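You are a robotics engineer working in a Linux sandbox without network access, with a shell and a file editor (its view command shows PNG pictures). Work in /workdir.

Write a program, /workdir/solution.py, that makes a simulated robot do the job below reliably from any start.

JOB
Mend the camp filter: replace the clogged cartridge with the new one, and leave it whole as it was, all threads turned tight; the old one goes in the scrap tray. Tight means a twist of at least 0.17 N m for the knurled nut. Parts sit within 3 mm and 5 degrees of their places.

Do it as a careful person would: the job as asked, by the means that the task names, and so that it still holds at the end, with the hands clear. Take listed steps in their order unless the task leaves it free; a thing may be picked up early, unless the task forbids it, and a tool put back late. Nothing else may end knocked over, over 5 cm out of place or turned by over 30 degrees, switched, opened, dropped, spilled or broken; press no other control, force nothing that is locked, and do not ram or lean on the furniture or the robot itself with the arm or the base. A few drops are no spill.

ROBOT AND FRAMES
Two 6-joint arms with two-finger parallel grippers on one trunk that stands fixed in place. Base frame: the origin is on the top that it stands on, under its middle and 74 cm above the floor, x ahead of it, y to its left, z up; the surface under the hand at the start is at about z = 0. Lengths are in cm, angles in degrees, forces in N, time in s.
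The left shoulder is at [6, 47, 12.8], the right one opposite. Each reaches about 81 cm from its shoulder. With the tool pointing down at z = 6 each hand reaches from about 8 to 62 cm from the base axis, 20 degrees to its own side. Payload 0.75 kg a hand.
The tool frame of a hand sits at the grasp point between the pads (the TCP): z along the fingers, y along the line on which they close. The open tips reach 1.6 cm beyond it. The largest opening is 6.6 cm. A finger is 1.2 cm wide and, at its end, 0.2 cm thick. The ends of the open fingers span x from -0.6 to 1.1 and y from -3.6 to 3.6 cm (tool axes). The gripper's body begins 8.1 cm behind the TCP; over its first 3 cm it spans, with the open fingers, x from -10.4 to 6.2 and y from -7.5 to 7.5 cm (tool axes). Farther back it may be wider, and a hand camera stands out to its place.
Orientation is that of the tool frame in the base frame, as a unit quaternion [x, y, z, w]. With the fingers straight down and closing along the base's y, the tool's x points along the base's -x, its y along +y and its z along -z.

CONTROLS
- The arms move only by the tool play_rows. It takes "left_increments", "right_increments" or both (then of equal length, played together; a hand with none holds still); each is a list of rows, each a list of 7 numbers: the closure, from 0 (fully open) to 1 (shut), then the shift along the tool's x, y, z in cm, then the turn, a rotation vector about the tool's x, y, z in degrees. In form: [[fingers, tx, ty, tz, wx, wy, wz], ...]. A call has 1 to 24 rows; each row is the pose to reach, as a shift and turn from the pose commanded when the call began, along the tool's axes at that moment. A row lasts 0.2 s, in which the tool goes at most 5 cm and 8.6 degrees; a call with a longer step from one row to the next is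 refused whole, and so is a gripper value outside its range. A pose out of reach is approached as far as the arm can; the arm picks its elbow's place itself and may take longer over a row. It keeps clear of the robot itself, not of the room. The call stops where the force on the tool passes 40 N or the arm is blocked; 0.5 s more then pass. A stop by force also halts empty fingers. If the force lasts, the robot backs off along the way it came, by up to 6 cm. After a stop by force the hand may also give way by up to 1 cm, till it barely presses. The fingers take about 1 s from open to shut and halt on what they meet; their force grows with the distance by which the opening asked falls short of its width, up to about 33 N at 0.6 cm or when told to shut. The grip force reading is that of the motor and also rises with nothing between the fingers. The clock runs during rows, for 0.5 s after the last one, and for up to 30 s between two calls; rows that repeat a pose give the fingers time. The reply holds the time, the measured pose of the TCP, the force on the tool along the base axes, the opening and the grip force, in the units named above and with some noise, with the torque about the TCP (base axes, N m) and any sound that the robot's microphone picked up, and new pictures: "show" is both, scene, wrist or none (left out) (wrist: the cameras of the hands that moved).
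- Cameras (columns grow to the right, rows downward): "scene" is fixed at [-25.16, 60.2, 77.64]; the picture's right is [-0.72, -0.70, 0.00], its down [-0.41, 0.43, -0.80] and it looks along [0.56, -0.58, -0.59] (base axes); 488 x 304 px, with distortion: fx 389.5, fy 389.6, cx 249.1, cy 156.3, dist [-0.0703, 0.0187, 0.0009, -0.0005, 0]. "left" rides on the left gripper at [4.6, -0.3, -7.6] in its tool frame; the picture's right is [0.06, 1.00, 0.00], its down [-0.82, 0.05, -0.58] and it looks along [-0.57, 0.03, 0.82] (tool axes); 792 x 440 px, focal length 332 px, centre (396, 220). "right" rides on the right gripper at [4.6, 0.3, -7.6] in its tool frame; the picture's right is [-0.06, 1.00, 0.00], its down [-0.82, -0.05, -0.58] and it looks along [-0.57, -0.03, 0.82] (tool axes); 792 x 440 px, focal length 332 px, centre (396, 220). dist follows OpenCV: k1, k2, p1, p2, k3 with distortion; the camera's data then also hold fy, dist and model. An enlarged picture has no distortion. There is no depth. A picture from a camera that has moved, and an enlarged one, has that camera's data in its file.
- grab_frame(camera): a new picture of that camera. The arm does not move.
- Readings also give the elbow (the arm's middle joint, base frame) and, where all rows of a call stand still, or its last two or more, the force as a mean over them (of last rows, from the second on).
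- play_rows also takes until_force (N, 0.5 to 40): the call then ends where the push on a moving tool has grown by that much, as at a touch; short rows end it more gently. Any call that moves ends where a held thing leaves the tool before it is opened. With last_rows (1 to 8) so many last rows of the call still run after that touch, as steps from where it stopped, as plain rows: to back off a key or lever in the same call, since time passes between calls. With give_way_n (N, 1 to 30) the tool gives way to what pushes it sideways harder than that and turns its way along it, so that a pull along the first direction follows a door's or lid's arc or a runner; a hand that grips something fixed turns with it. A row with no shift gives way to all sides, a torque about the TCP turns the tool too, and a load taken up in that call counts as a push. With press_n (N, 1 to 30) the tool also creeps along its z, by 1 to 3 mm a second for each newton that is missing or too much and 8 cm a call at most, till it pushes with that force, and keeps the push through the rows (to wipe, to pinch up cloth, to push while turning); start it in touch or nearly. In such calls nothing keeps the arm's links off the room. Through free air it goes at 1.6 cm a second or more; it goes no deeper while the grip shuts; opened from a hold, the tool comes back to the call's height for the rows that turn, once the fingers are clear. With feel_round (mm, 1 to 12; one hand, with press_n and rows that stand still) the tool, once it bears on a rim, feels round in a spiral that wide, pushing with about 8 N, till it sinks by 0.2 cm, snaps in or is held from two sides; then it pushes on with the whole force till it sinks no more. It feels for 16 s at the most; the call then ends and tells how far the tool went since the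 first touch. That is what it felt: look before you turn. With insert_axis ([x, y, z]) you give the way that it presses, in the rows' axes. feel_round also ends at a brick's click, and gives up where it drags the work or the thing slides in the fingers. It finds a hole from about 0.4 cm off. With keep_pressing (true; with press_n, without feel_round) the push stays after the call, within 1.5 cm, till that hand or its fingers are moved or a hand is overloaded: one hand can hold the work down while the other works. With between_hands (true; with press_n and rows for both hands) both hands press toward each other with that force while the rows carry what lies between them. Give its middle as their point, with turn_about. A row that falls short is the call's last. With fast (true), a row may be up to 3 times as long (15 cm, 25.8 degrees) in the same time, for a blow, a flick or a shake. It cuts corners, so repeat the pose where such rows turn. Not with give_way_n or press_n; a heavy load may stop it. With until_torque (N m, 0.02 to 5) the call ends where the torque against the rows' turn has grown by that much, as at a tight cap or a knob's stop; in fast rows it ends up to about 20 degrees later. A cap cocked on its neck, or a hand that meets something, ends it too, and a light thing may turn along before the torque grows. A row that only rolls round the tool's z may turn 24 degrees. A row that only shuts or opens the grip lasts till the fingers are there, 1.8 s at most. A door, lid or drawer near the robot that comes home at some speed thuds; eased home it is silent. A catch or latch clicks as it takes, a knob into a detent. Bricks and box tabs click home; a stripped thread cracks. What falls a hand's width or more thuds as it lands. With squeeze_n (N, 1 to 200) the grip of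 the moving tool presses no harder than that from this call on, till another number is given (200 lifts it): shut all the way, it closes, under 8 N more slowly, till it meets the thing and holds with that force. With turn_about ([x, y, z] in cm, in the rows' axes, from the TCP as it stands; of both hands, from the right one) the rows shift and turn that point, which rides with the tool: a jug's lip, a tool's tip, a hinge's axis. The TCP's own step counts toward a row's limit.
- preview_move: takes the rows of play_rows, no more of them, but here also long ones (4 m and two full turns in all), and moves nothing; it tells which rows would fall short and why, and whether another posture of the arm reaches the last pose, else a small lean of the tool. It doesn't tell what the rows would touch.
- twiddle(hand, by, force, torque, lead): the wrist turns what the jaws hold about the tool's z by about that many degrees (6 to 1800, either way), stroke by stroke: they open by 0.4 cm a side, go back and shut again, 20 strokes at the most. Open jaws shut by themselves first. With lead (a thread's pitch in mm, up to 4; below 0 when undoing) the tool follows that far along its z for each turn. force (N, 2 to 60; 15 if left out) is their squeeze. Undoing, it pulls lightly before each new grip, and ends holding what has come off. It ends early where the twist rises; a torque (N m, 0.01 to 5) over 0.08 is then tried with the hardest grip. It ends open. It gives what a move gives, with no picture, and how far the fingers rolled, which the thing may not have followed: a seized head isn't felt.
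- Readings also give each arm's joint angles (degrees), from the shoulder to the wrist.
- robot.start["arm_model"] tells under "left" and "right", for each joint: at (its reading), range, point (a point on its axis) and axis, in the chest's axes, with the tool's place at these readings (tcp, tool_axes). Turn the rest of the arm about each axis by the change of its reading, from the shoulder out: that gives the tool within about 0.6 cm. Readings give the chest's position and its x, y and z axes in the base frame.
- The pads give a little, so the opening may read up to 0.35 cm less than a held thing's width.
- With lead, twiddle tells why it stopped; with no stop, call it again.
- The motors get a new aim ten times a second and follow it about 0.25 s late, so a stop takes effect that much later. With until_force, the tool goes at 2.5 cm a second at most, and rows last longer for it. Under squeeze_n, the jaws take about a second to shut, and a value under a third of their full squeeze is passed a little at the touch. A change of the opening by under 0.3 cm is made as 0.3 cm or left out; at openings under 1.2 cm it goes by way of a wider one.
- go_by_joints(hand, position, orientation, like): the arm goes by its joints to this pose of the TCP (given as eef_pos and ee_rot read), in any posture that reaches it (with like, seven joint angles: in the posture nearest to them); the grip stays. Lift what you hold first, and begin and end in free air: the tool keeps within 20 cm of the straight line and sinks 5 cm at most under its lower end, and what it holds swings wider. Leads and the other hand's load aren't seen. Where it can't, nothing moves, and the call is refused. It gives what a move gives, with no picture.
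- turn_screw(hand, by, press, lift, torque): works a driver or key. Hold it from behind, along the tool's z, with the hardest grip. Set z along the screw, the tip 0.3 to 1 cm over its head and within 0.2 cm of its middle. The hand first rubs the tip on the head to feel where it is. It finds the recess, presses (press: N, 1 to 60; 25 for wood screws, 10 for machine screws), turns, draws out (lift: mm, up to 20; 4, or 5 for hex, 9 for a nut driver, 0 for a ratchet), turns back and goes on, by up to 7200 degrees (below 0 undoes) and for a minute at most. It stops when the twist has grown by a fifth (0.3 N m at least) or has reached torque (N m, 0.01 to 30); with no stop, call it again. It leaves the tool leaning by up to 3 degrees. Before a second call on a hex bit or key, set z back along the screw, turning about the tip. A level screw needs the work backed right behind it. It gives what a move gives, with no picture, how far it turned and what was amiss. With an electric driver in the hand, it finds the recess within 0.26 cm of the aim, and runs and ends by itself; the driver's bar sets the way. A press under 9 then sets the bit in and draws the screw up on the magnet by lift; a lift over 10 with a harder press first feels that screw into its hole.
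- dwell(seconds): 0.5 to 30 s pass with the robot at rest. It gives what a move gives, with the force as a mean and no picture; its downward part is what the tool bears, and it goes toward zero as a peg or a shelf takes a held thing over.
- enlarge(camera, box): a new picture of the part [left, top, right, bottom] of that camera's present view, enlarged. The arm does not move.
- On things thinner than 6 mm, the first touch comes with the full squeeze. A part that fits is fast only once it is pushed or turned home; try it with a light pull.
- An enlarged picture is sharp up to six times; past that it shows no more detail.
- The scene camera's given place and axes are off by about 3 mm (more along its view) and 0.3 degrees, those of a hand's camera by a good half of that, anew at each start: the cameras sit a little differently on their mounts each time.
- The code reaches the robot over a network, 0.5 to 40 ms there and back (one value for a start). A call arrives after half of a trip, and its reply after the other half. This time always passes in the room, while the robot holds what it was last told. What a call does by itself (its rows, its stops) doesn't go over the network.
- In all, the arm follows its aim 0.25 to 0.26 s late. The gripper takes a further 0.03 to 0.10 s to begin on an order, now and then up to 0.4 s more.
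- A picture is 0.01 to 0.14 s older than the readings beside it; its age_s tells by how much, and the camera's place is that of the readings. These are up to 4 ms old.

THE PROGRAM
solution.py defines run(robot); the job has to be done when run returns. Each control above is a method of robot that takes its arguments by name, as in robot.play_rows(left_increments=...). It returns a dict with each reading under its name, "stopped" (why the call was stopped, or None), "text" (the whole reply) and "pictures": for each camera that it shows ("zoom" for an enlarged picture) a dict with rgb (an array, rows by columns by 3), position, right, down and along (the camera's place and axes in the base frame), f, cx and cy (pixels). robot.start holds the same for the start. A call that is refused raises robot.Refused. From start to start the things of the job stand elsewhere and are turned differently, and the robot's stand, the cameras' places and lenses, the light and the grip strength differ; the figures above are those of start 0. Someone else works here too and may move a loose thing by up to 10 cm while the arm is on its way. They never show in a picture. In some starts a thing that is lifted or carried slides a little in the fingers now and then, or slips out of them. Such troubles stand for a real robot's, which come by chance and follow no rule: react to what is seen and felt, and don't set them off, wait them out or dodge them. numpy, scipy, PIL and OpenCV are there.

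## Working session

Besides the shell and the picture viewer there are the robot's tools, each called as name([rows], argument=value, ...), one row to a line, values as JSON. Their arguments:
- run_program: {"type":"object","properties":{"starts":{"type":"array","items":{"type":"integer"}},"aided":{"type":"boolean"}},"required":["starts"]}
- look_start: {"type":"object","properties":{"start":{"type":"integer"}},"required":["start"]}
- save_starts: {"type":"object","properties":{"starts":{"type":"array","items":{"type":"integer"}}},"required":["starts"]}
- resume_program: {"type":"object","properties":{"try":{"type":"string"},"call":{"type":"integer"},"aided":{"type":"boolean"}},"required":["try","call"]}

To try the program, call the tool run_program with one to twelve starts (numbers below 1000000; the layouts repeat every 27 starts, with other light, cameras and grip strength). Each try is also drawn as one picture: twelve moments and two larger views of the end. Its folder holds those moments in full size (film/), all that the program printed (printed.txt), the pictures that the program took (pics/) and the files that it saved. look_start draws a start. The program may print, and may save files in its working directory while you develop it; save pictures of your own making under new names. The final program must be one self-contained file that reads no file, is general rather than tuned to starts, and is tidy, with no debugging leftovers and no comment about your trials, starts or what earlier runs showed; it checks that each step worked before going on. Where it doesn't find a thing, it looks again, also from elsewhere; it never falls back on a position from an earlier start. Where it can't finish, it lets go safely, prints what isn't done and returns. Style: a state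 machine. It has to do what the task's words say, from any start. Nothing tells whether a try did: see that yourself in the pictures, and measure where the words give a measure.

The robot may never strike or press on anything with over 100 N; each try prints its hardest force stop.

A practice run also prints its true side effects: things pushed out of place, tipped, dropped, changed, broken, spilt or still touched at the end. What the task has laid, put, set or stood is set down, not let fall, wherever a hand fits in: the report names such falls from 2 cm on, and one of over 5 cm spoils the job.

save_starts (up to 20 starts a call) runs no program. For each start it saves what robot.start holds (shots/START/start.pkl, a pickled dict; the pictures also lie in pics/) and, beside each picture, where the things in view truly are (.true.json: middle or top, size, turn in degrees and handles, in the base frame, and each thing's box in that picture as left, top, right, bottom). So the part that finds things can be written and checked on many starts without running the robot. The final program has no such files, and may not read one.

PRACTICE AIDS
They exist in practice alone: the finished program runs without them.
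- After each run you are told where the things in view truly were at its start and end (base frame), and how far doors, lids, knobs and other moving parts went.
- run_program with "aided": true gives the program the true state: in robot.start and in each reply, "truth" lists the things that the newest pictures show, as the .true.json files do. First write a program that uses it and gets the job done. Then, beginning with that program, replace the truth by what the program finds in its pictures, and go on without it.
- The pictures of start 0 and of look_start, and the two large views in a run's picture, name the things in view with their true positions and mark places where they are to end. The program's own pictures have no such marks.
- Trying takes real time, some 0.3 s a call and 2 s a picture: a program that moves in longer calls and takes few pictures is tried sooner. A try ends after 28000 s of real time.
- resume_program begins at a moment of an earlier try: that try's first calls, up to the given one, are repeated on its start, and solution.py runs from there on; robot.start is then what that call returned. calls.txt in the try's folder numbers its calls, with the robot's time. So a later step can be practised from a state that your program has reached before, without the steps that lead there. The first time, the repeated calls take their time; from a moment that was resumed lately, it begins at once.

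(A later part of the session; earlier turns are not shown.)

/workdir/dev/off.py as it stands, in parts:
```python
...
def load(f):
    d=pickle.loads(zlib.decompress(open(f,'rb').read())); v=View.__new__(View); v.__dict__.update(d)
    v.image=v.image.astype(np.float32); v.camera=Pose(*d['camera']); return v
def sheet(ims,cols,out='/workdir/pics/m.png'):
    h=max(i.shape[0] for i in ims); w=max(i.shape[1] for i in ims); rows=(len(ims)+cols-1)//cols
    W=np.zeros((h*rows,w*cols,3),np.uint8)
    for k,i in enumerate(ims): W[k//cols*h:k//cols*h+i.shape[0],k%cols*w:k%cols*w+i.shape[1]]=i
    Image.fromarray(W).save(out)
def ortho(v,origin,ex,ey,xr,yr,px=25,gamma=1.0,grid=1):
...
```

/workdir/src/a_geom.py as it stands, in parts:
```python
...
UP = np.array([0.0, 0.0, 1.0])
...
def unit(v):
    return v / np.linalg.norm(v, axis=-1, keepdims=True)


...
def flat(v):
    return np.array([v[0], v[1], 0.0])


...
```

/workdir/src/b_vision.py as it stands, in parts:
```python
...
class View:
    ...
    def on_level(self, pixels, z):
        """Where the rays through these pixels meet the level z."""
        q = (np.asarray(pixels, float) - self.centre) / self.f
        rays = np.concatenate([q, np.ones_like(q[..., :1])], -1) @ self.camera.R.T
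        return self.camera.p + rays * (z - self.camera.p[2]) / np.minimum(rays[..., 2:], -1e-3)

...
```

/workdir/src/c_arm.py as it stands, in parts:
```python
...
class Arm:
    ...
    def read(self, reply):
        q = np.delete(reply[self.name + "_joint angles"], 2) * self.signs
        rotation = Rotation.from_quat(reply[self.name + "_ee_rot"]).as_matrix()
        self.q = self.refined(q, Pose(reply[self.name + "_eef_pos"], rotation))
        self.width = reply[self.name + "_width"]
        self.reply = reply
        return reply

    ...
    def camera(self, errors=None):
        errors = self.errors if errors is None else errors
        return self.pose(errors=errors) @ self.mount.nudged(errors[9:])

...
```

View /workdir/pics/m.png

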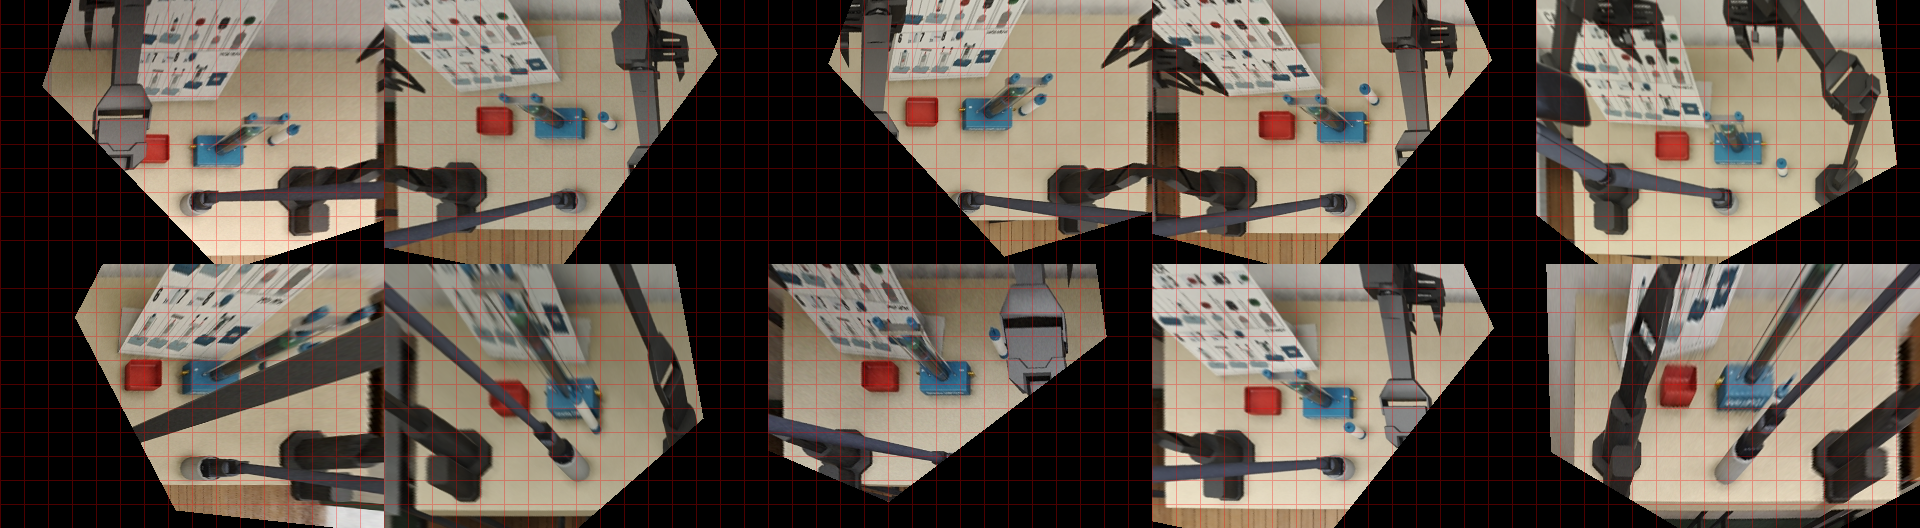

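```bash
cd /workdir && cat > dev/t2.py <<'EOF'
exec(open('/workdir/dev/off.py').read())
ims=[]
fs=sorted(glob.glob('/workdir/runs/011_start8/v*rod.pkl'))
v=load(fs[1]); 
import json
# held nut: rectify at the level of its top
c=v.on_level(np.array([413,217.]),25.2); 
for z in np.arange(24,27,.02):
    a,b=v.on_level(np.array([[343,217.],[484,217.]]),z)
a=v.camera.p; print(a)
z=a[2]-7.6-0.42; c=v.on_level(np.array([413,220.]),z); d=unit(flat(c-a))
ims.append(ortho(v,c,np.cross(d,UP),d,(-1.6,1.6),(-1.6,1.6),200,.55,grid=.2)); ims.append(ortho(v,c,np.cross(d,UP),d,(-1.6,1.6),(-1.6,1.6),200,.55,grid=20))
v=load('/workdir/runs/017_start8/v0005_yoke.pkl')
ims.append(ortho(v,np.array([31.95,-15.1,18]),np.eye(3)[0],np.eye(3)[1],(-2,2),(-2,2),160,.9))
sheet(ims,3)
EOF
python3 dev/t2.py
```

```text
[ 26.68 -21.25  33.01]
```

View /workdir/pics/m.png

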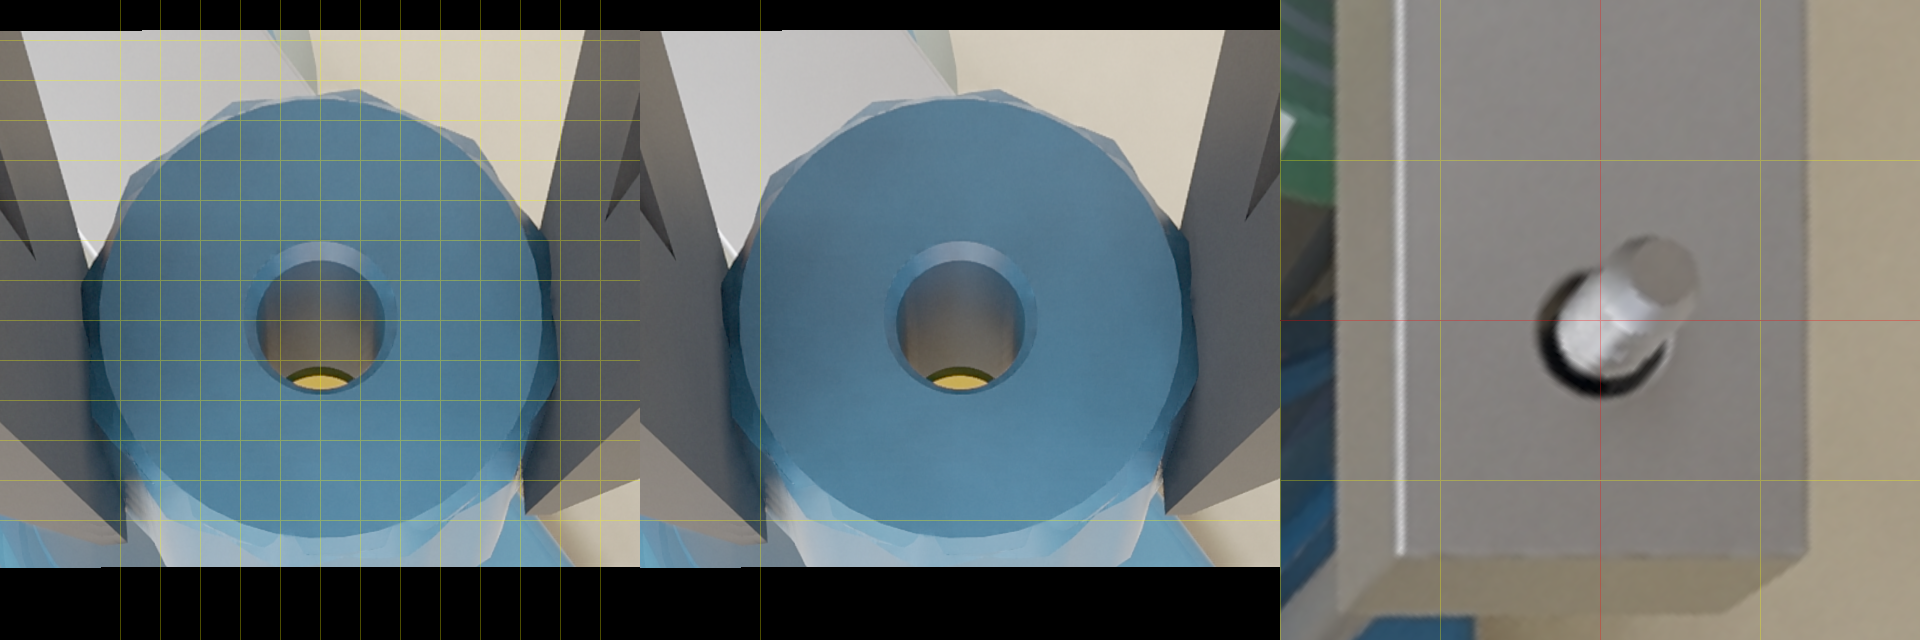

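```bash
cd /workdir; ls; ls src dev; wc -l src/* dev/*.py; cat src/a_geom.py src/b_vision.py
```

```text
__pycache__
dev
pics
runs
shots
solution.py
src
start0
dev:
an1.py
an2.py
an3.py
cal1.py
cal2.py
dbg.py
e1.py
e10.py
e11.py
e2.py
e3.py
e4.py
e5.py
e6.py
e7.py
e8.py
e9.py
fing0.py
fing1.py
kin0.py
lib0.py
mk.sh
mont.py
off.py
pnp0.py
sh.py
t1.py
t2.py
t3.py
vis0.py
x0.py

src:
a_geom.py
b_vision.py
c_arm.py
  143 src/a_geom.py
  200 src/b_vision.py
  196 src/c_arm.py
   19 dev/an1.py
   37 dev/an2.py
   11 dev/an3.py
   36 dev/cal1.py
   72 dev/cal2.py
   34 dev/dbg.py
   26 dev/e1.py
   19 dev/e10.py
   34 dev/e11.py
   31 dev/e2.py
   21 dev/e3.py
   16 dev/e4.py
   30 dev/e5.py
   50 dev/e6.py
   12 dev/e7.py
   20 dev/e8.py
   13 dev/e9.py
   40 dev/fing0.py
   43 dev/fing1.py
   25 dev/kin0.py
   57 dev/lib0.py
   14 dev/mont.py
   23 dev/off.py
   28 dev/pnp0.py
    8 dev/sh.py
    7 dev/t1.py
   15 dev/t2.py
   14 dev/t3.py
   71 dev/vis0.py
   55 dev/x0.py
 1420 total
import cv2
import numpy as np
from scipy.spatial.transform import Rotation

UP = np.array([0.0, 0.0, 1.0])


class Trouble(Exception):
    """A step did not work out."""


# ---------------------------------------------------------------- geometry (cm, degrees)

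def turn(rotvec):
    return cv2.Rodrigues(np.radians(np.asarray(rotvec, float)))[0]


def rotvec(R):
    return Rotation.from_matrix(R).as_rotvec(degrees=True)


def about_y(angle):
    c, s = np.cos(np.radians(angle)), np.sin(np.radians(angle))
    return np.array([[c, 0, s], [0, 1, 0], [-s, 0, c]])


def about_z(angle):
    c, s = np.cos(np.radians(angle)), np.sin(np.radians(angle))
    return np.array([[c, -s, 0], [s, c, 0], [0, 0, 1]])


def unit(v):
    return v / np.linalg.norm(v, axis=-1, keepdims=True)


def wrap(angle, period=360.0):
    return (angle + period / 2) % period - period / 2


def heading(v):
    return float(np.degrees(np.arctan2(v[1], v[0])))


def towards(angle):
    return about_z(angle)[:, 0]


def flat(v):
    return np.array([v[0], v[1], 0.0])


def span(v):
    return float(np.hypot(v[0], v[1]))


def angle_between(a, b):
    return float(np.degrees(np.arctan2(np.linalg.norm(np.cross(a, b)), a @ b)))


def swing(a, b):
    """The least rotation that takes direction a to direction b."""
    axis = np.cross(a, b)
    return turn(axis / (np.linalg.norm(axis) + 1e-12) * angle_between(a, b))


class Pose:
    """A place and an orientation."""

    def __init__(self, p=(0, 0, 0), R=np.eye(3)):
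        self.p, self.R = np.array(p, float), np.array(R, float)

    def __matmul__(self, other):
        return Pose(self.p + self.R @ other.p, self.R @ other.R)

    def __call__(self, points):
        return np.asarray(points, float) @ self.R.T + self.p

    @property
    def axis(self):
        return self.R[:, 2]

    @property
    def tilt(self):
        return angle_between(self.axis, UP)

    def inverse(self):
        return Pose(-self.R.T @ self.p, self.R.T)

    def shifted(self, by):
        return Pose(self.p + by, self.R)

    def raised(self, by):
        return self.shifted(UP * by)

    def nudged(self, x):
        """Shifted by x[:3] and turned about its own origin by x[3:], both along the world's axes."""
        return Pose(self.p + x[:3], turn(x[3:]) @ self.R)

    def to(self, other):
        """The nudge that leads to the other pose."""
        return np.r_[other.p - self.p, rotvec(other.R @ self.R.T)]


def pointing_down(yaw, lean=0.0):
    """Tool axes with the hand's camera looking towards yaw, and the fingers leaning that way."""
    return about_z(yaw) @ about_y(180 - lean)


# ---------------------------------------------------------------- arm kinematics

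UPPER_ARM = np.array([5.955, 0.0, 30.0])
FOREARM, HAND = 30.0, 19.97
JOINT_LOW = np.array([-170, -100, 16, -170, -100, -172])
JOINT_HIGH = np.array([170, 67, 170, 170, 122, 172])


def forward(q):
    """Tool pose seen from the shoulder, and its Jacobian (cm and degrees per degree)."""
    R, point = np.eye(3), np.zeros(3)
    axes, points = [], []
    links = (0 * UP, UPPER_ARM, FOREARM * UP, 0 * UP, 0 * UP, HAND * UP)
    for angle, column, link in zip(q, (2, 1, 1, 2, 1, 2), links):
        axes.append(R[:, column])
        points.append(point)
        R = R @ (about_z(angle) if column == 2 else about_y(angle))
        point = point + R @ link
    axes = np.array(axes)
    return Pose(point, R), np.vstack([np.radians(np.cross(axes, point - np.array(points))).T, axes.T])


def inverse(pose):
    """Joint angles (elbow up) for a tool pose seen from the shoulder; None if it is too far."""
    wrist = pose.p - HAND * pose.axis
    upper, far = np.linalg.norm(UPPER_ARM), np.linalg.norm(wrist)
    if not 5 < far < upper + FOREARM:
        return None
    bend = np.degrees(np.arccos((far ** 2 - upper ** 2 - FOREARM ** 2) / (2 * upper * FOREARM)))
    inner = np.degrees(np.arccos((far ** 2 + upper ** 2 - FOREARM ** 2) / (2 * upper * far)))
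    kink = heading(UPPER_ARM[[2, 0]])
    q = [heading(wrist), heading([wrist[2], span(wrist)]) - inner - kink, bend + kink]
    M = (about_z(q[0]) @ about_y(q[1] + q[2])).T @ pose.R
    return np.array(q + [heading(M[:, 2]), heading([M[2, 2], span(M[:, 2])]), heading([-M[2, 0], M[2, 1]])])


# ---------------------------------------------------------------- pictures and edges

class View:
    """A picture with the best known pose of its camera."""

    def __init__(self, picture):
        self.image = np.asarray(picture["rgb"], np.float32)
        self.f = picture["f"]
        self.centre = np.array([picture["cx"], picture["cy"]]) - 0.5
        axes = np.array([picture["right"], picture["down"], picture["along"]]).T
        self.camera = Pose(picture["position"], Rotation.from_matrix(axes).as_matrix())
        self.hidden = np.zeros(self.image.shape[:2], np.uint8)

    def project(self, points):
        d = (np.asarray(points, float) - self.camera.p) @ self.camera.R
        return self.centre + self.f * d[..., :2] / np.maximum(d[..., 2:], 0.5)

    def depth(self, points):
        return (points - self.camera.p) @ self.camera.axis

    def on_level(self, pixels, z):
        """Where the rays through these pixels meet the level z."""
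        q = (np.asarray(pixels, float) - self.centre) / self.f
        rays = np.concatenate([q, np.ones_like(q[..., :1])], -1) @ self.camera.R.T
        return self.camera.p + rays * (z - self.camera.p[2]) / np.minimum(rays[..., 2:], -1e-3)

    def colours(self, pixels):
        pixels = pixels.astype(np.float32)
        return cv2.remap(self.image, pixels[..., 0], pixels[..., 1], cv2.INTER_LINEAR, borderValue=(np.nan,) * 3)

    def cover(self, clouds, margin=3):
        """The mask of what is hidden, with the outlines of these point clouds added."""
        mask = self.hidden.copy()
        for cloud in clouds:
            cloud = cloud[self.depth(cloud) > 0.5]
            if len(cloud) > 2:
                hull = cv2.convexHull(np.round(self.project(cloud)).astype(np.int32))
                cv2.fillConvexPoly(mask, hull, 1)
                cv2.polylines(mask, [hull], True, 1, 2 * margin + 1)
        return mask

    def shows(self, pixels, mask):
        height, width = mask.shape
        u, v = np.moveaxis(np.round(pixels).astype(int), -1, 0)
        within = (u > 3) & (u < width - 4) & (v > 3) & (v < height - 4)
        return within & (mask[np.clip(v, 0, height - 1), np.clip(u, 0, width - 1)] == 0)


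def blueness(c):
    return (c[..., 2] - c[..., 0]) / (c.sum(-1) + 20)


def darker(inside, outside):
    return np.log((outside.sum(-1) + 15) / (inside.sum(-1) + 15)) / 0.7


def bluer(inside, outside):
    gain = (blueness(inside) - np.maximum(blueness(outside), -0.02)) / 0.12
    return np.where(blueness(inside) > 0.06, gain, 0)


def find_edges(view, pixels, normals, reach, test):
    """Along each normal, the nearest step that passes the test (a score of about 1 or more)."""
    steps = np.arange(-reach - 3, reach + 3.01, 0.5)
    profile = view.colours(pixels[:, None] + steps[None, :, None] * normals[:, None])
    at = [profile[:, k:k + len(steps) - 12] for k in range(13)]
    score = np.nan_to_num(test((at[1] + at[3] + at[4]) / 3, (at[8] + at[9] + at[11]) / 3), nan=-1)
    slope = np.nan_to_num(np.linalg.norm(at[4] - at[8], axis=-1))
    slope /= slope.max(1, keepdims=True) + 1e-6
    best = (np.minimum(score, 1) + 0.3 * slope - 0.3 * np.abs(steps[6:-6]) / reach).argmax(1)
    found = score[np.arange(len(pixels)), best] > 0.5
    offset = steps[6:-6][best]
    fine = np.arange(-2.5, 2.51, 0.5)
    for _ in range(2):
        profile = view.colours(pixels[:, None] + (offset[:, None] + fine)[..., None] * normals[:, None])
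        step = profile[:, :2].mean(1) - profile[:, -2:].mean(1)
        slope = np.einsum("nsc,nc->ns", profile[:, :-1] - profile[:, 1:], step)
        slope = np.clip(slope - 0.3 * slope.max(1, keepdims=True), 0, None)
        offset = offset + np.nan_to_num(slope @ (fine[1:] - 0.25) / (slope.sum(1) + 1e-9))
    return pixels + offset[:, None] * normals, found


def circle(radius, z, count=48, centre=(0, 0)):
    a = np.arange(count) * 2 * np.pi / count
    return np.c_[centre[0] + radius * np.cos(a), centre[1] + radius * np.sin(a), np.full(count, z)]


def lathe(*profile):
    return np.vstack([circle(radius, z) for radius, z in profile])


def box(half_x, half_y, low, high):
    return np.array([[x, y, z] for x in (-half_x, half_x) for y in (-half_y, half_y) for z in (low, high)], float)


def rounded_box(half_x, half_y, low, high, radius):
    angles = np.radians(np.linspace(0, 90, 5))
    ball = np.array([[np.cos(e) * np.cos(a), np.cos(e) * np.sin(a), np.sin(e)] for e in angles for a in angles])
    corners = box(half_x - radius, half_y - radius, low + radius, high - radius)
    return np.vstack([c + radius * ball * np.sign(c - corners.mean(0)) for c in corners])


class Outline:
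    """The silhouette of a convex cloud of points; keep picks the stretches that are to be used."""

    def __init__(self, cloud, test, keep=None, step=4):
        self.cloud, self.test, self.keep, self.step = cloud, test, keep, step

    def trace(self, view, pose):
        """Points on the edge in the thing's own frame, and their outward normals in the picture."""
        world = pose(self.cloud)
        pixels, depth = view.project(world), np.maximum(view.depth(world), 0.5)
        a = cv2.convexHull(pixels.astype(np.float32), returnPoints=False).ravel()
        b = np.roll(a, -1)
        side = pixels[b] - pixels[a]
        length = np.linalg.norm(side, axis=1)
        run = np.r_[0, np.cumsum(length)]
        s = np.arange(0, run[-1], max(self.step, run[-1] / 500))
        k = np.searchsorted(run, s, "right") - 1
        t = (s - run[k]) / length[k]
        t = (t * depth[a[k]] / (t * depth[a[k]] + (1 - t) * depth[b[k]]))[:, None]
        points = self.cloud[a[k]] * (1 - t) + self.cloud[b[k]] * t
        normals = side[k][:, ::-1] * [1, -1] / length[k, None]
        keep = self.keep(points, pose.inverse()(view.camera.p)) if self.keep else slice(None)
        return points[keep], normals[keep]


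class Line:
    """A straight edge from a to b; the outside is to the left of it in the picture."""

    def __init__(self, a, b, test, count=10):
        self.points, self.test = np.linspace(a, b, count), test

    def trace(self, view, pose):
        ends = view.project(pose(self.points[[0, -1]]))
        return self.points, np.tile(unit(ends[1] - ends[0])[::-1] * [1, -1], (len(self.points), 1))


class Sighting:
    """The outcome of a fit: the pose, what the picture told about it, and how well the edges agreed."""

    def __init__(self, pose, information, matched, expected, pixels):
        self.pose, self.information, self.matched, self.pixels = pose, information, matched, pixels
        self.share = matched / max(expected, 1)


def traced(view, edges, pose, mask):
    """For each edge, those of its points that are in sight, with their pixels and normals."""
    for edge in edges:
        points, normals = edge.trace(view, pose)
        pixels = view.project(pose(points))
        shown = view.shows(pixels, mask)
        if shown.any():
            yield edge, points[shown], pixels[shown], normals[shown]


def best_shift(view, edges, pose, mask, reach):
    """The shift in the picture at which most edges pass their tests."""
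    steps = np.arange(-reach, reach + 1, max(1.5, reach / 24))
    shifts = np.stack(np.meshgrid(steps, steps), -1).reshape(-1, 2)
    total = -0.02 * np.linalg.norm(shifts, axis=1)
    gap = max(2.0, steps[1] - steps[0])
    for edge, _, pixels, normals in traced(view, edges, pose, mask):
        at = pixels[None] + shifts[:, None]
        score = edge.test(view.colours(at - gap * normals), view.colours(at + gap * normals))
        total = total + (np.clip(np.nan_to_num(score), 0, 1) * view.shows(at, mask)).sum(1)
    return shifts[total.argmax()]


def locate(view, edges, guess, spread, blockers=(), search=0, reaches=(6, 4, 2.5, 2)):
    """Fit a thing's pose to its edges. spread: the guess's standard deviations or its covariance."""
    spread = np.asarray(spread, float)
    prior = np.linalg.inv(spread if spread.ndim == 2 else np.diag(spread ** 2))
    mask = view.cover(blockers)
    x, pose = np.zeros(6), guess
    shift = best_shift(view, edges, guess, mask, search) if search else np.zeros(2)
    for reach in reaches:
        rows = [(points, normals, *find_edges(view, pixels + shift, normals, reach, edge.test))
                for edge, points, pixels, normals in traced(view, edges, pose, mask)]
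        shift = np.zeros(2)
        if not rows:
            return Sighting(guess, np.zeros((6, 6)), 0, 0, np.zeros((0, 2)))
        points, normals, seen, found = (np.concatenate(column) for column in zip(*rows))
        points, normals, seen = points[found], normals[found], seen[found]
        noise = 0.3 * np.sqrt(max(len(points) / 15, 1))
        for width in (4 * reach, reach, reach / 3, reach / 4, reach / 4):
            world = pose(points)
            pixels = view.project(world)
            miss = ((pixels - seen) * normals).sum(1)
            across = np.c_[normals, -(normals * (pixels - view.centre)).sum(1) / view.f]
            pull = across @ view.camera.R.T * (view.f / view.depth(world))[:, None]
            J = np.c_[pull, np.radians(np.cross(world - pose.p, pull))]
            weight = 1 / (1 + (miss / width) ** 2) / noise ** 2
            information = J.T @ (J * weight[:, None])
            x = x - np.linalg.solve(information + prior, J.T @ (weight * miss) + prior @ x)
            pose = guess.nudged(x)
    close = np.abs(miss) < 1.2
    return Sighting(pose, information, int(close.sum()), len(found), seen[close])
```

```bash
cd /workdir; cat src/c_arm.py; cat dev/dbg.py dev/x0.py dev/mk.sh
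```

```text
# ---------------------------------------------------------------- one arm

FULL_OPENING = 6.6
FINGER = np.array([[-1.289, 0.313, -1.5], [-0.13, -0.02, 1.583], [0.748, -0.018, 1.583],
                   [0.795, 0.393, 1.583], [1.394, 1.813, -1.5]])


def finger_corners(opening, side):
    return (FINGER + [0, opening / 2, 0]) * [1, side, 1]


def finger_edges(opening):
    edges = []
    for side in (-1, 1):
        corners = finger_corners(opening, side)
        for a, b in ((0, 1), (1, 2), (3, 4)):
            a, b = (corners[a], corners[b])[::side]
            edges.append(Line(a + 0.15 * (b - a), b + 0.15 * (a - b), darker))
    return edges


def finger_clouds(opening):
    """Convex pieces that hide what the fingers hide from the hand's camera."""
    clouds = []
    for side in (-1, 1):
        c = finger_corners(opening, side)
        root, knuckle = c[1] + 2.6 * (c[0] - c[1]), c[3] + 1.5 * (c[4] - c[3])
        wide = np.array([0, 14.0 * side, 0])
        clouds += [np.vstack([c, root, knuckle]), np.vstack([root, knuckle, root + wide, knuckle + wide])]
    return clouds


class Arm:
    """An arm with its hand and camera. Poses are true ones, in the frame that is tied to the filter.

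    errors holds what the readings are off by: six joint offsets, the shoulder's shift,
    and the camera's shift and turn on its mount. Pictures of the filter and the fingers refine it.
    """

    def __init__(self, robot, name):
        self.robot, self.name = robot, name
        start = robot.start
        self.signs = np.array([1, 1, 1, 1, 1, 1] if name == "right" else [-1, 1, 1, -1, 1, -1])
        self.shoulder = np.add(start["chest position"], start["arm_model"][name]["point"][1])
        self.errors = np.zeros(15)
        self.doubt = np.diag(np.array([1.5, 1, 1.5, 3, 3, 3, 1, 1, 0.1, 0.25, 0.25, 0.25, 0.2, 0.2, 0.2]) ** 2)
        self.read(start)
        self.mount = self.reading().inverse() @ View(start["pictures"][name]).camera
        self.command = self.q - self.lag(self.q, 0)
        self.closure, self.last_fix = 0.0, self.q

    # readings and poses

    def read(self, reply):
        q = np.delete(reply[self.name + "_joint angles"], 2) * self.signs
        rotation = Rotation.from_quat(reply[self.name + "_ee_rot"]).as_matrix()
        self.q = self.refined(q, Pose(reply[self.name + "_eef_pos"], rotation))
        self.width = reply[self.name + "_width"]
        self.reply = reply
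        return reply

    def refined(self, q, reading):
        """Joint angles near q that agree with a read tool pose, which has finer steps than they."""
        pose, J = forward(q)
        J, miss = (a * np.array([1 / 0.015] * 3 + [1 / 0.07] * 3) for a in (J.T, pose.shifted(self.shoulder).to(reading)))
        return q + np.linalg.solve(J @ J.T + np.eye(6) / 0.05 ** 2, J @ miss)

    def reading(self):
        return forward(self.q)[0].shifted(self.shoulder)

    def pose(self, q=None, errors=None):
        errors = self.errors if errors is None else errors
        return forward((self.q if q is None else q) + errors[:6])[0].shifted(self.shoulder + errors[6:9])

    def camera(self, errors=None):
        errors = self.errors if errors is None else errors
        return self.pose(errors=errors) @ self.mount.nudged(errors[9:])

    def joints(self, pose):
        """The readings at which the tool truly has this pose; None if it is out of reach."""
        q = inverse(pose.shifted(-self.shoulder - self.errors[6:9]))
        if q is None:
            return None
        q = q - self.errors[:6]
        return q if np.all((q > JOINT_LOW) & (q < JOINT_HIGH)) else None

    def bearing(self, point):
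        return heading(point - self.shoulder)

    # pictures

    def look(self, at=None, zoom=1.0):
        """A picture from the hand, if asked enlarged round a point."""
        if at is None:
            picture = self.robot.grab_frame(camera=self.name)["pictures"][self.name]
        else:
            whole = self.robot.start["pictures"][self.name]
            size = np.array(whole["rgb"].shape[1::-1])
            d = self.camera().inverse()(at)
            middle = np.clip(size / 2 + whole["f"] * d[:2] / d[2], size / zoom / 2, size - size / zoom / 2)
            corners = np.round(np.r_[middle - size / zoom / 2, middle + size / zoom / 2])
            picture = self.robot.enlarge(camera=self.name, box=[int(c) for c in corners])["pictures"]["zoom"]
        view = View(picture)
        self.q = self.refined(self.q, view.camera @ self.mount.inverse())
        view.camera = self.camera()
        view.hidden = view.cover([self.pose()(c) for c in finger_clouds(self.width)], round(view.f / 110))
        return view

    def learn(self, view, edges, true_pose, apparent, blockers=(), search=0, least=25):
        """Refine the errors from a thing whose pose is known. apparent(errors): where it would seem to be."""
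        H = np.array([true_pose.to(apparent(self.errors + 0.01 * e)) / 0.01 for e in np.eye(15)]).T
        spread = H @ self.doubt @ H.T + np.diag([0.01] * 3 + [0.03] * 3) ** 2
        sight = locate(view, edges, true_pose, spread, blockers, search, (10, 6, 4, 2.5, 2) if search else (4, 2.5, 2))
        if sight.matched >= least and sight.share > 0.4:
            gain = self.doubt @ H.T @ np.linalg.inv(spread)
            left = np.linalg.inv(np.linalg.inv(spread) + sight.information)
            self.errors = self.errors + gain @ true_pose.to(sight.pose)
            self.doubt = self.doubt - gain @ (spread - left) @ gain.T
            view.camera = self.camera()
            return sight
        return None

    def learn_from_fingers(self, view):
        hidden, view.hidden = view.hidden, 0 * view.hidden
        hand, mount = self.pose(), self.mount.nudged(self.errors[9:])
        sight = self.learn(view, finger_edges(self.width), hand,
                           lambda errors: hand @ mount @ self.mount.nudged(errors[9:]).inverse(), search=24)
        view.hidden = hidden
        return sight

    def learn_from_landmark(self, view, edges, pose, blockers=(), search=0):
        moved = min(np.abs(self.q - self.last_fix)[:5].max() / 30, 1) + 0.05
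        self.doubt[:6, :6] += np.eye(6) * 0.08 ** 2 * moved
        self.last_fix = self.q
        return self.learn(view, edges, pose, lambda errors: view.camera @ self.camera(errors).inverse() @ pose,
                          blockers, search)

    # motion

    @staticmethod
    def lag(q, way):
        """How far the joints rest off their command, by gravity and by friction against the way they went."""
        pose = forward(q)[0]
        out = span(pose.p - HAND * pose.axis)
        sag = np.array([0, 0.028 * out, 0.37, 0, 0, 0])
        return sag - way * np.array([0.17, 0.3 + 0.019 * out, 0.5, 0.25, 0.28, 0.28])

    def play(self, commands, closure=None, **options):
        """Send joint commands as rows, in as many calls as they need."""
        self.closure = self.closure if closure is None else closure
        path = [self.command]
        for command in commands:
            step = forward(path[-1])[0].to(forward(command)[0])
            parts = int(max(np.linalg.norm(step[:3]) / 4.6, np.linalg.norm(step[3:]) / 8.2)) + 1
            path += list(np.linspace(path[-1], command, parts + 1)[1:])
        for first in range(1, len(path), 24):
            origin = forward(self.command)[0].inverse()
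            steps = [origin @ forward(command)[0] for command in path[first:first + 24]]
            rows = [[float(v) for v in (self.closure, *s.p, *rotvec(s.R))] for s in steps]
            reply = self.read(self.robot.play_rows(**{self.name + "_increments": rows}, **options))
            self.command = path[first:first + 24][-1]
            if reply["stopped"]:
                self.command = self.q - self.lag(self.q, 0)
                raise Trouble(f"the {self.name} arm was stopped: {reply['stopped']}")

    def follow(self, path, **options):
        """Pass through these joint readings, leading each joint by its friction."""
        path = np.array([self.q] + list(path))
        ways = np.clip(np.diff(path, axis=0) / 0.03, -1, 1)
        self.play([q - self.lag(q, way) for q, way in zip(path[1:], ways)], **options)

    def move(self, goal, speed=2.5, spin=6.0):
        """Go straight to a pose; speed and spin are per row."""
        start = self.pose()
        step = start.to(goal)
        count = int(max(np.linalg.norm(step[:3]) / speed, np.linalg.norm(step[3:]) / spin)) + 2
        shares = np.minimum(np.arange(1, count + 1) / (count - 0.7), 1)
        shares[-2] = min(shares[-2], 1 - 0.3 / count)
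        path = [self.joints(start.nudged(step * share)) for share in shares]
        if any(q is None for q in path):
            raise Trouble(f"the {self.name} arm cannot reach {np.round(goal.p, 1)}")
        self.follow(path)

    def grip(self, opening, force=None):
        options = {} if force is None else {"squeeze_n": force}
        self.play([self.command], float(np.clip(1 - opening / FULL_OPENING, 0, 1)), **options)

    def take_command(self):
        """Make the command a known one again, in free air."""
        command = self.q - self.lag(self.q, 0)
        pose = forward(command)[0].shifted(self.shoulder)
        self.read(self.robot.go_by_joints(hand=self.name, position=pose.p.tolist(),
                                          orientation=Rotation.from_matrix(pose.R).as_quat().tolist()))
        self.command = command


# ======== development only
import pickle, time, base64, zlib
np.set_printoptions(precision=2, suppress=True, linewidth=220)
_LOG = open('log.txt', 'w')
class Spy:
    def __init__(s, robot):
        s._r = robot; s.start = robot.start; s.Refused = robot.Refused; s.n = 0; s.clock = 0; s.truth = {}; s.calls = []
        s.note(robot.start)
    def note(s, r):
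        s.clock = r.get('clock', s.clock)
        if 'truth' in r:
            T = {}
            for x in r['truth']: T.setdefault(x['name'], []).append(x)
            s.truth.update(T)
    def __getattr__(s, name):
        def call(**kw):
            r = getattr(s._r, name)(**kw); s.n += 1; s.note(r)
            s.calls.append((s.n, name, kw, {k: v for k, v in r.items() if k not in ('pictures', 'truth')}))
            extra = [l for l in r.get('text', '').split('\n') if l and not l.startswith(('left_', 'right_', 'clock', 'chest', 'left joints', 'right joints')) and 'times; it has' not in l and l != 'taken']
            if extra or r.get('stopped'): log('  ROBOT:', name, r.get('stopped'), extra)
            return r
        return call
SPY = [None]
def log(*a):
    print('[%d %.0fs]' % (SPY[0].n, SPY[0].clock) if SPY[0] else '', *a, file=_LOG); _LOG.flush()
def tru(name):
    return [(x['centre'], x['tilt'], x['yaw']) for x in SPY[0].truth.get(name, [])]
def keep(view, tag, **more):
    d = dict(view.__dict__); d['image'] = d['image'].astype(np.uint8); d['camera'] = (view.camera.p, view.camera.R); d.update(more)
    open('v%04d_%s.pkl' % (SPY[0].n, tag), 'wb').write(zlib.compress(pickle.dumps(d), 1))
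def st(arm, tag=''):
    P = arm.pose(); r = arm.reply; h = arm.name
    log(tag, h[0], 'p', P.p, 'ax', -P.axis[:2] * 57.3, 'lag', arm.q - arm.command, 'q6 %.0f' % arm.q[5], 'w', arm.width, r[h + '_finger_force'], 'F', r.get(h + '_mean force', r[h + '_force']), 'T', r[h + '_wrist_torque'])
BASE=[Outline(rounded_box(6,9.52,0,2.85,.56),bluer,lambda P,c:P[:,2]>1.4,step=2)]
def holes(z=(19.62,19.62)):
    return [Outline(circle(.33,zz,centre=(0,y)),darker,step=2) for y,zz in zip((-5.2,5.2),z)]
HOLE=[Outline(circle(.33,0),darker,step=2)]
def setup(robot,names=('right',)):
    robot=SPY[0]=Spy(robot)
    C=flat(robot.truth['filter base'][0]['centre']); F=Pose(C); arms={}
    for h in names:
        a=arms[h]=Arm(robot,h); a.doubt[6:8,6:8]=np.eye(2)*.05**2; a.take_command(); az=a.bearing(C); u=towards(az)
        for k,(back,z,yaw,lean) in enumerate(((16,30,0,0),(12,25,35,8),(12,25,-35,8),(18,22,0,20),(6,26,0,0))):
            a.move(Pose(C-u*back+[0,0,z],pointing_down(az+yaw,lean)))
            v=a.look(); f=a.learn_from_fingers(v) if k<3 else None
            s=a.learn_from_landmark(v,BASE,F,search=50 if k==0 else 12)
            s=a.learn_from_landmark(v,BASE+holes(),F,search=6)
            log(h,f and (f.matched,f.share),s and (s.matched,round(s.share,2)),a.errors)
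    return robot,C,F,arms
def settle(a,goal,n=3,tol=.04):
    for i in range(n):
        e=a.pose().to(goal)
        if np.abs(e[:3]).max()<tol: break
        a.follow([a.joints(goal)]*2)
    log('settled',i,a.pose().to(goal))
def roll(a,by,step=22,**kw):
    n=int(abs(by)/step)+1
    rows=[[a.closure,0,0,0,0,0,float(by*(k+1)/n)] for k in range(n)]
    r=a.read(a.robot.play_rows(**{a.name+'_increments':rows},**kw))
    a.command=a.command+[0,0,0,0,0,by]
    if r['stopped']: a.command=a.q.copy()
def hole(a,guess,tag=None):
    v=a.look(); s=locate(v,HOLE,Pose(guess),[1,1,.001,.01,.01,.01],search=20)
    if tag: keep(v,tag)
    log('hole',s.pose.p,s.matched,'in hand',a.pose().inverse()(s.pose.p),'| true',tru('knurled nut'),tru('filter base'))
    return s.pose.p
def unscrew(a,H,n=11):
    az=a.bearing(H); R=pointing_down(az)@about_z(150)
    for k in range(n):
        G=Pose(H+[0,0,.48],R); settle(a,G)
        H=hole(a,H); G=Pose(H+[0,0,.48],R); settle(a,G)
        a.grip(0,20); st(a,'gripped'); z0=a.pose().p[2]
        roll(a,-300); st(a,'turned'); H=H+[0,0,.1*300/360]
        if k>=3:
            c=a.command.copy()
            a.follow([a.joints(a.pose().raised(.35))]*3); st(a,'pulled')
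            H=hole(a,H,'pull')
            if a.pose().p[2]-z0>.35: log('FREE',k); return H
            a.play([c]); st(a,'back')
        a.grip(3.6); roll(a,300)
def resume(robot,start,errors,names=('right',)):
    now=robot.start
    first=pickle.load(open('/workdir/shots/%d/start.pkl'%start,'rb'))
    robot=SPY[0]=Spy(robot); robot.start=first
    arms={}
    for h in names:
        a=arms[h]=Arm(robot,h); a.errors=np.array(errors[h]); a.read(now); a.command=a.q-a.lag(a.q,0)
    return robot,arms
#!/bin/sh
cd /workdir; cat src/a_geom.py src/b_vision.py src/c_arm.py dev/dbg.py "$@" > solution.py; python3 -m py_compile solution.py
```

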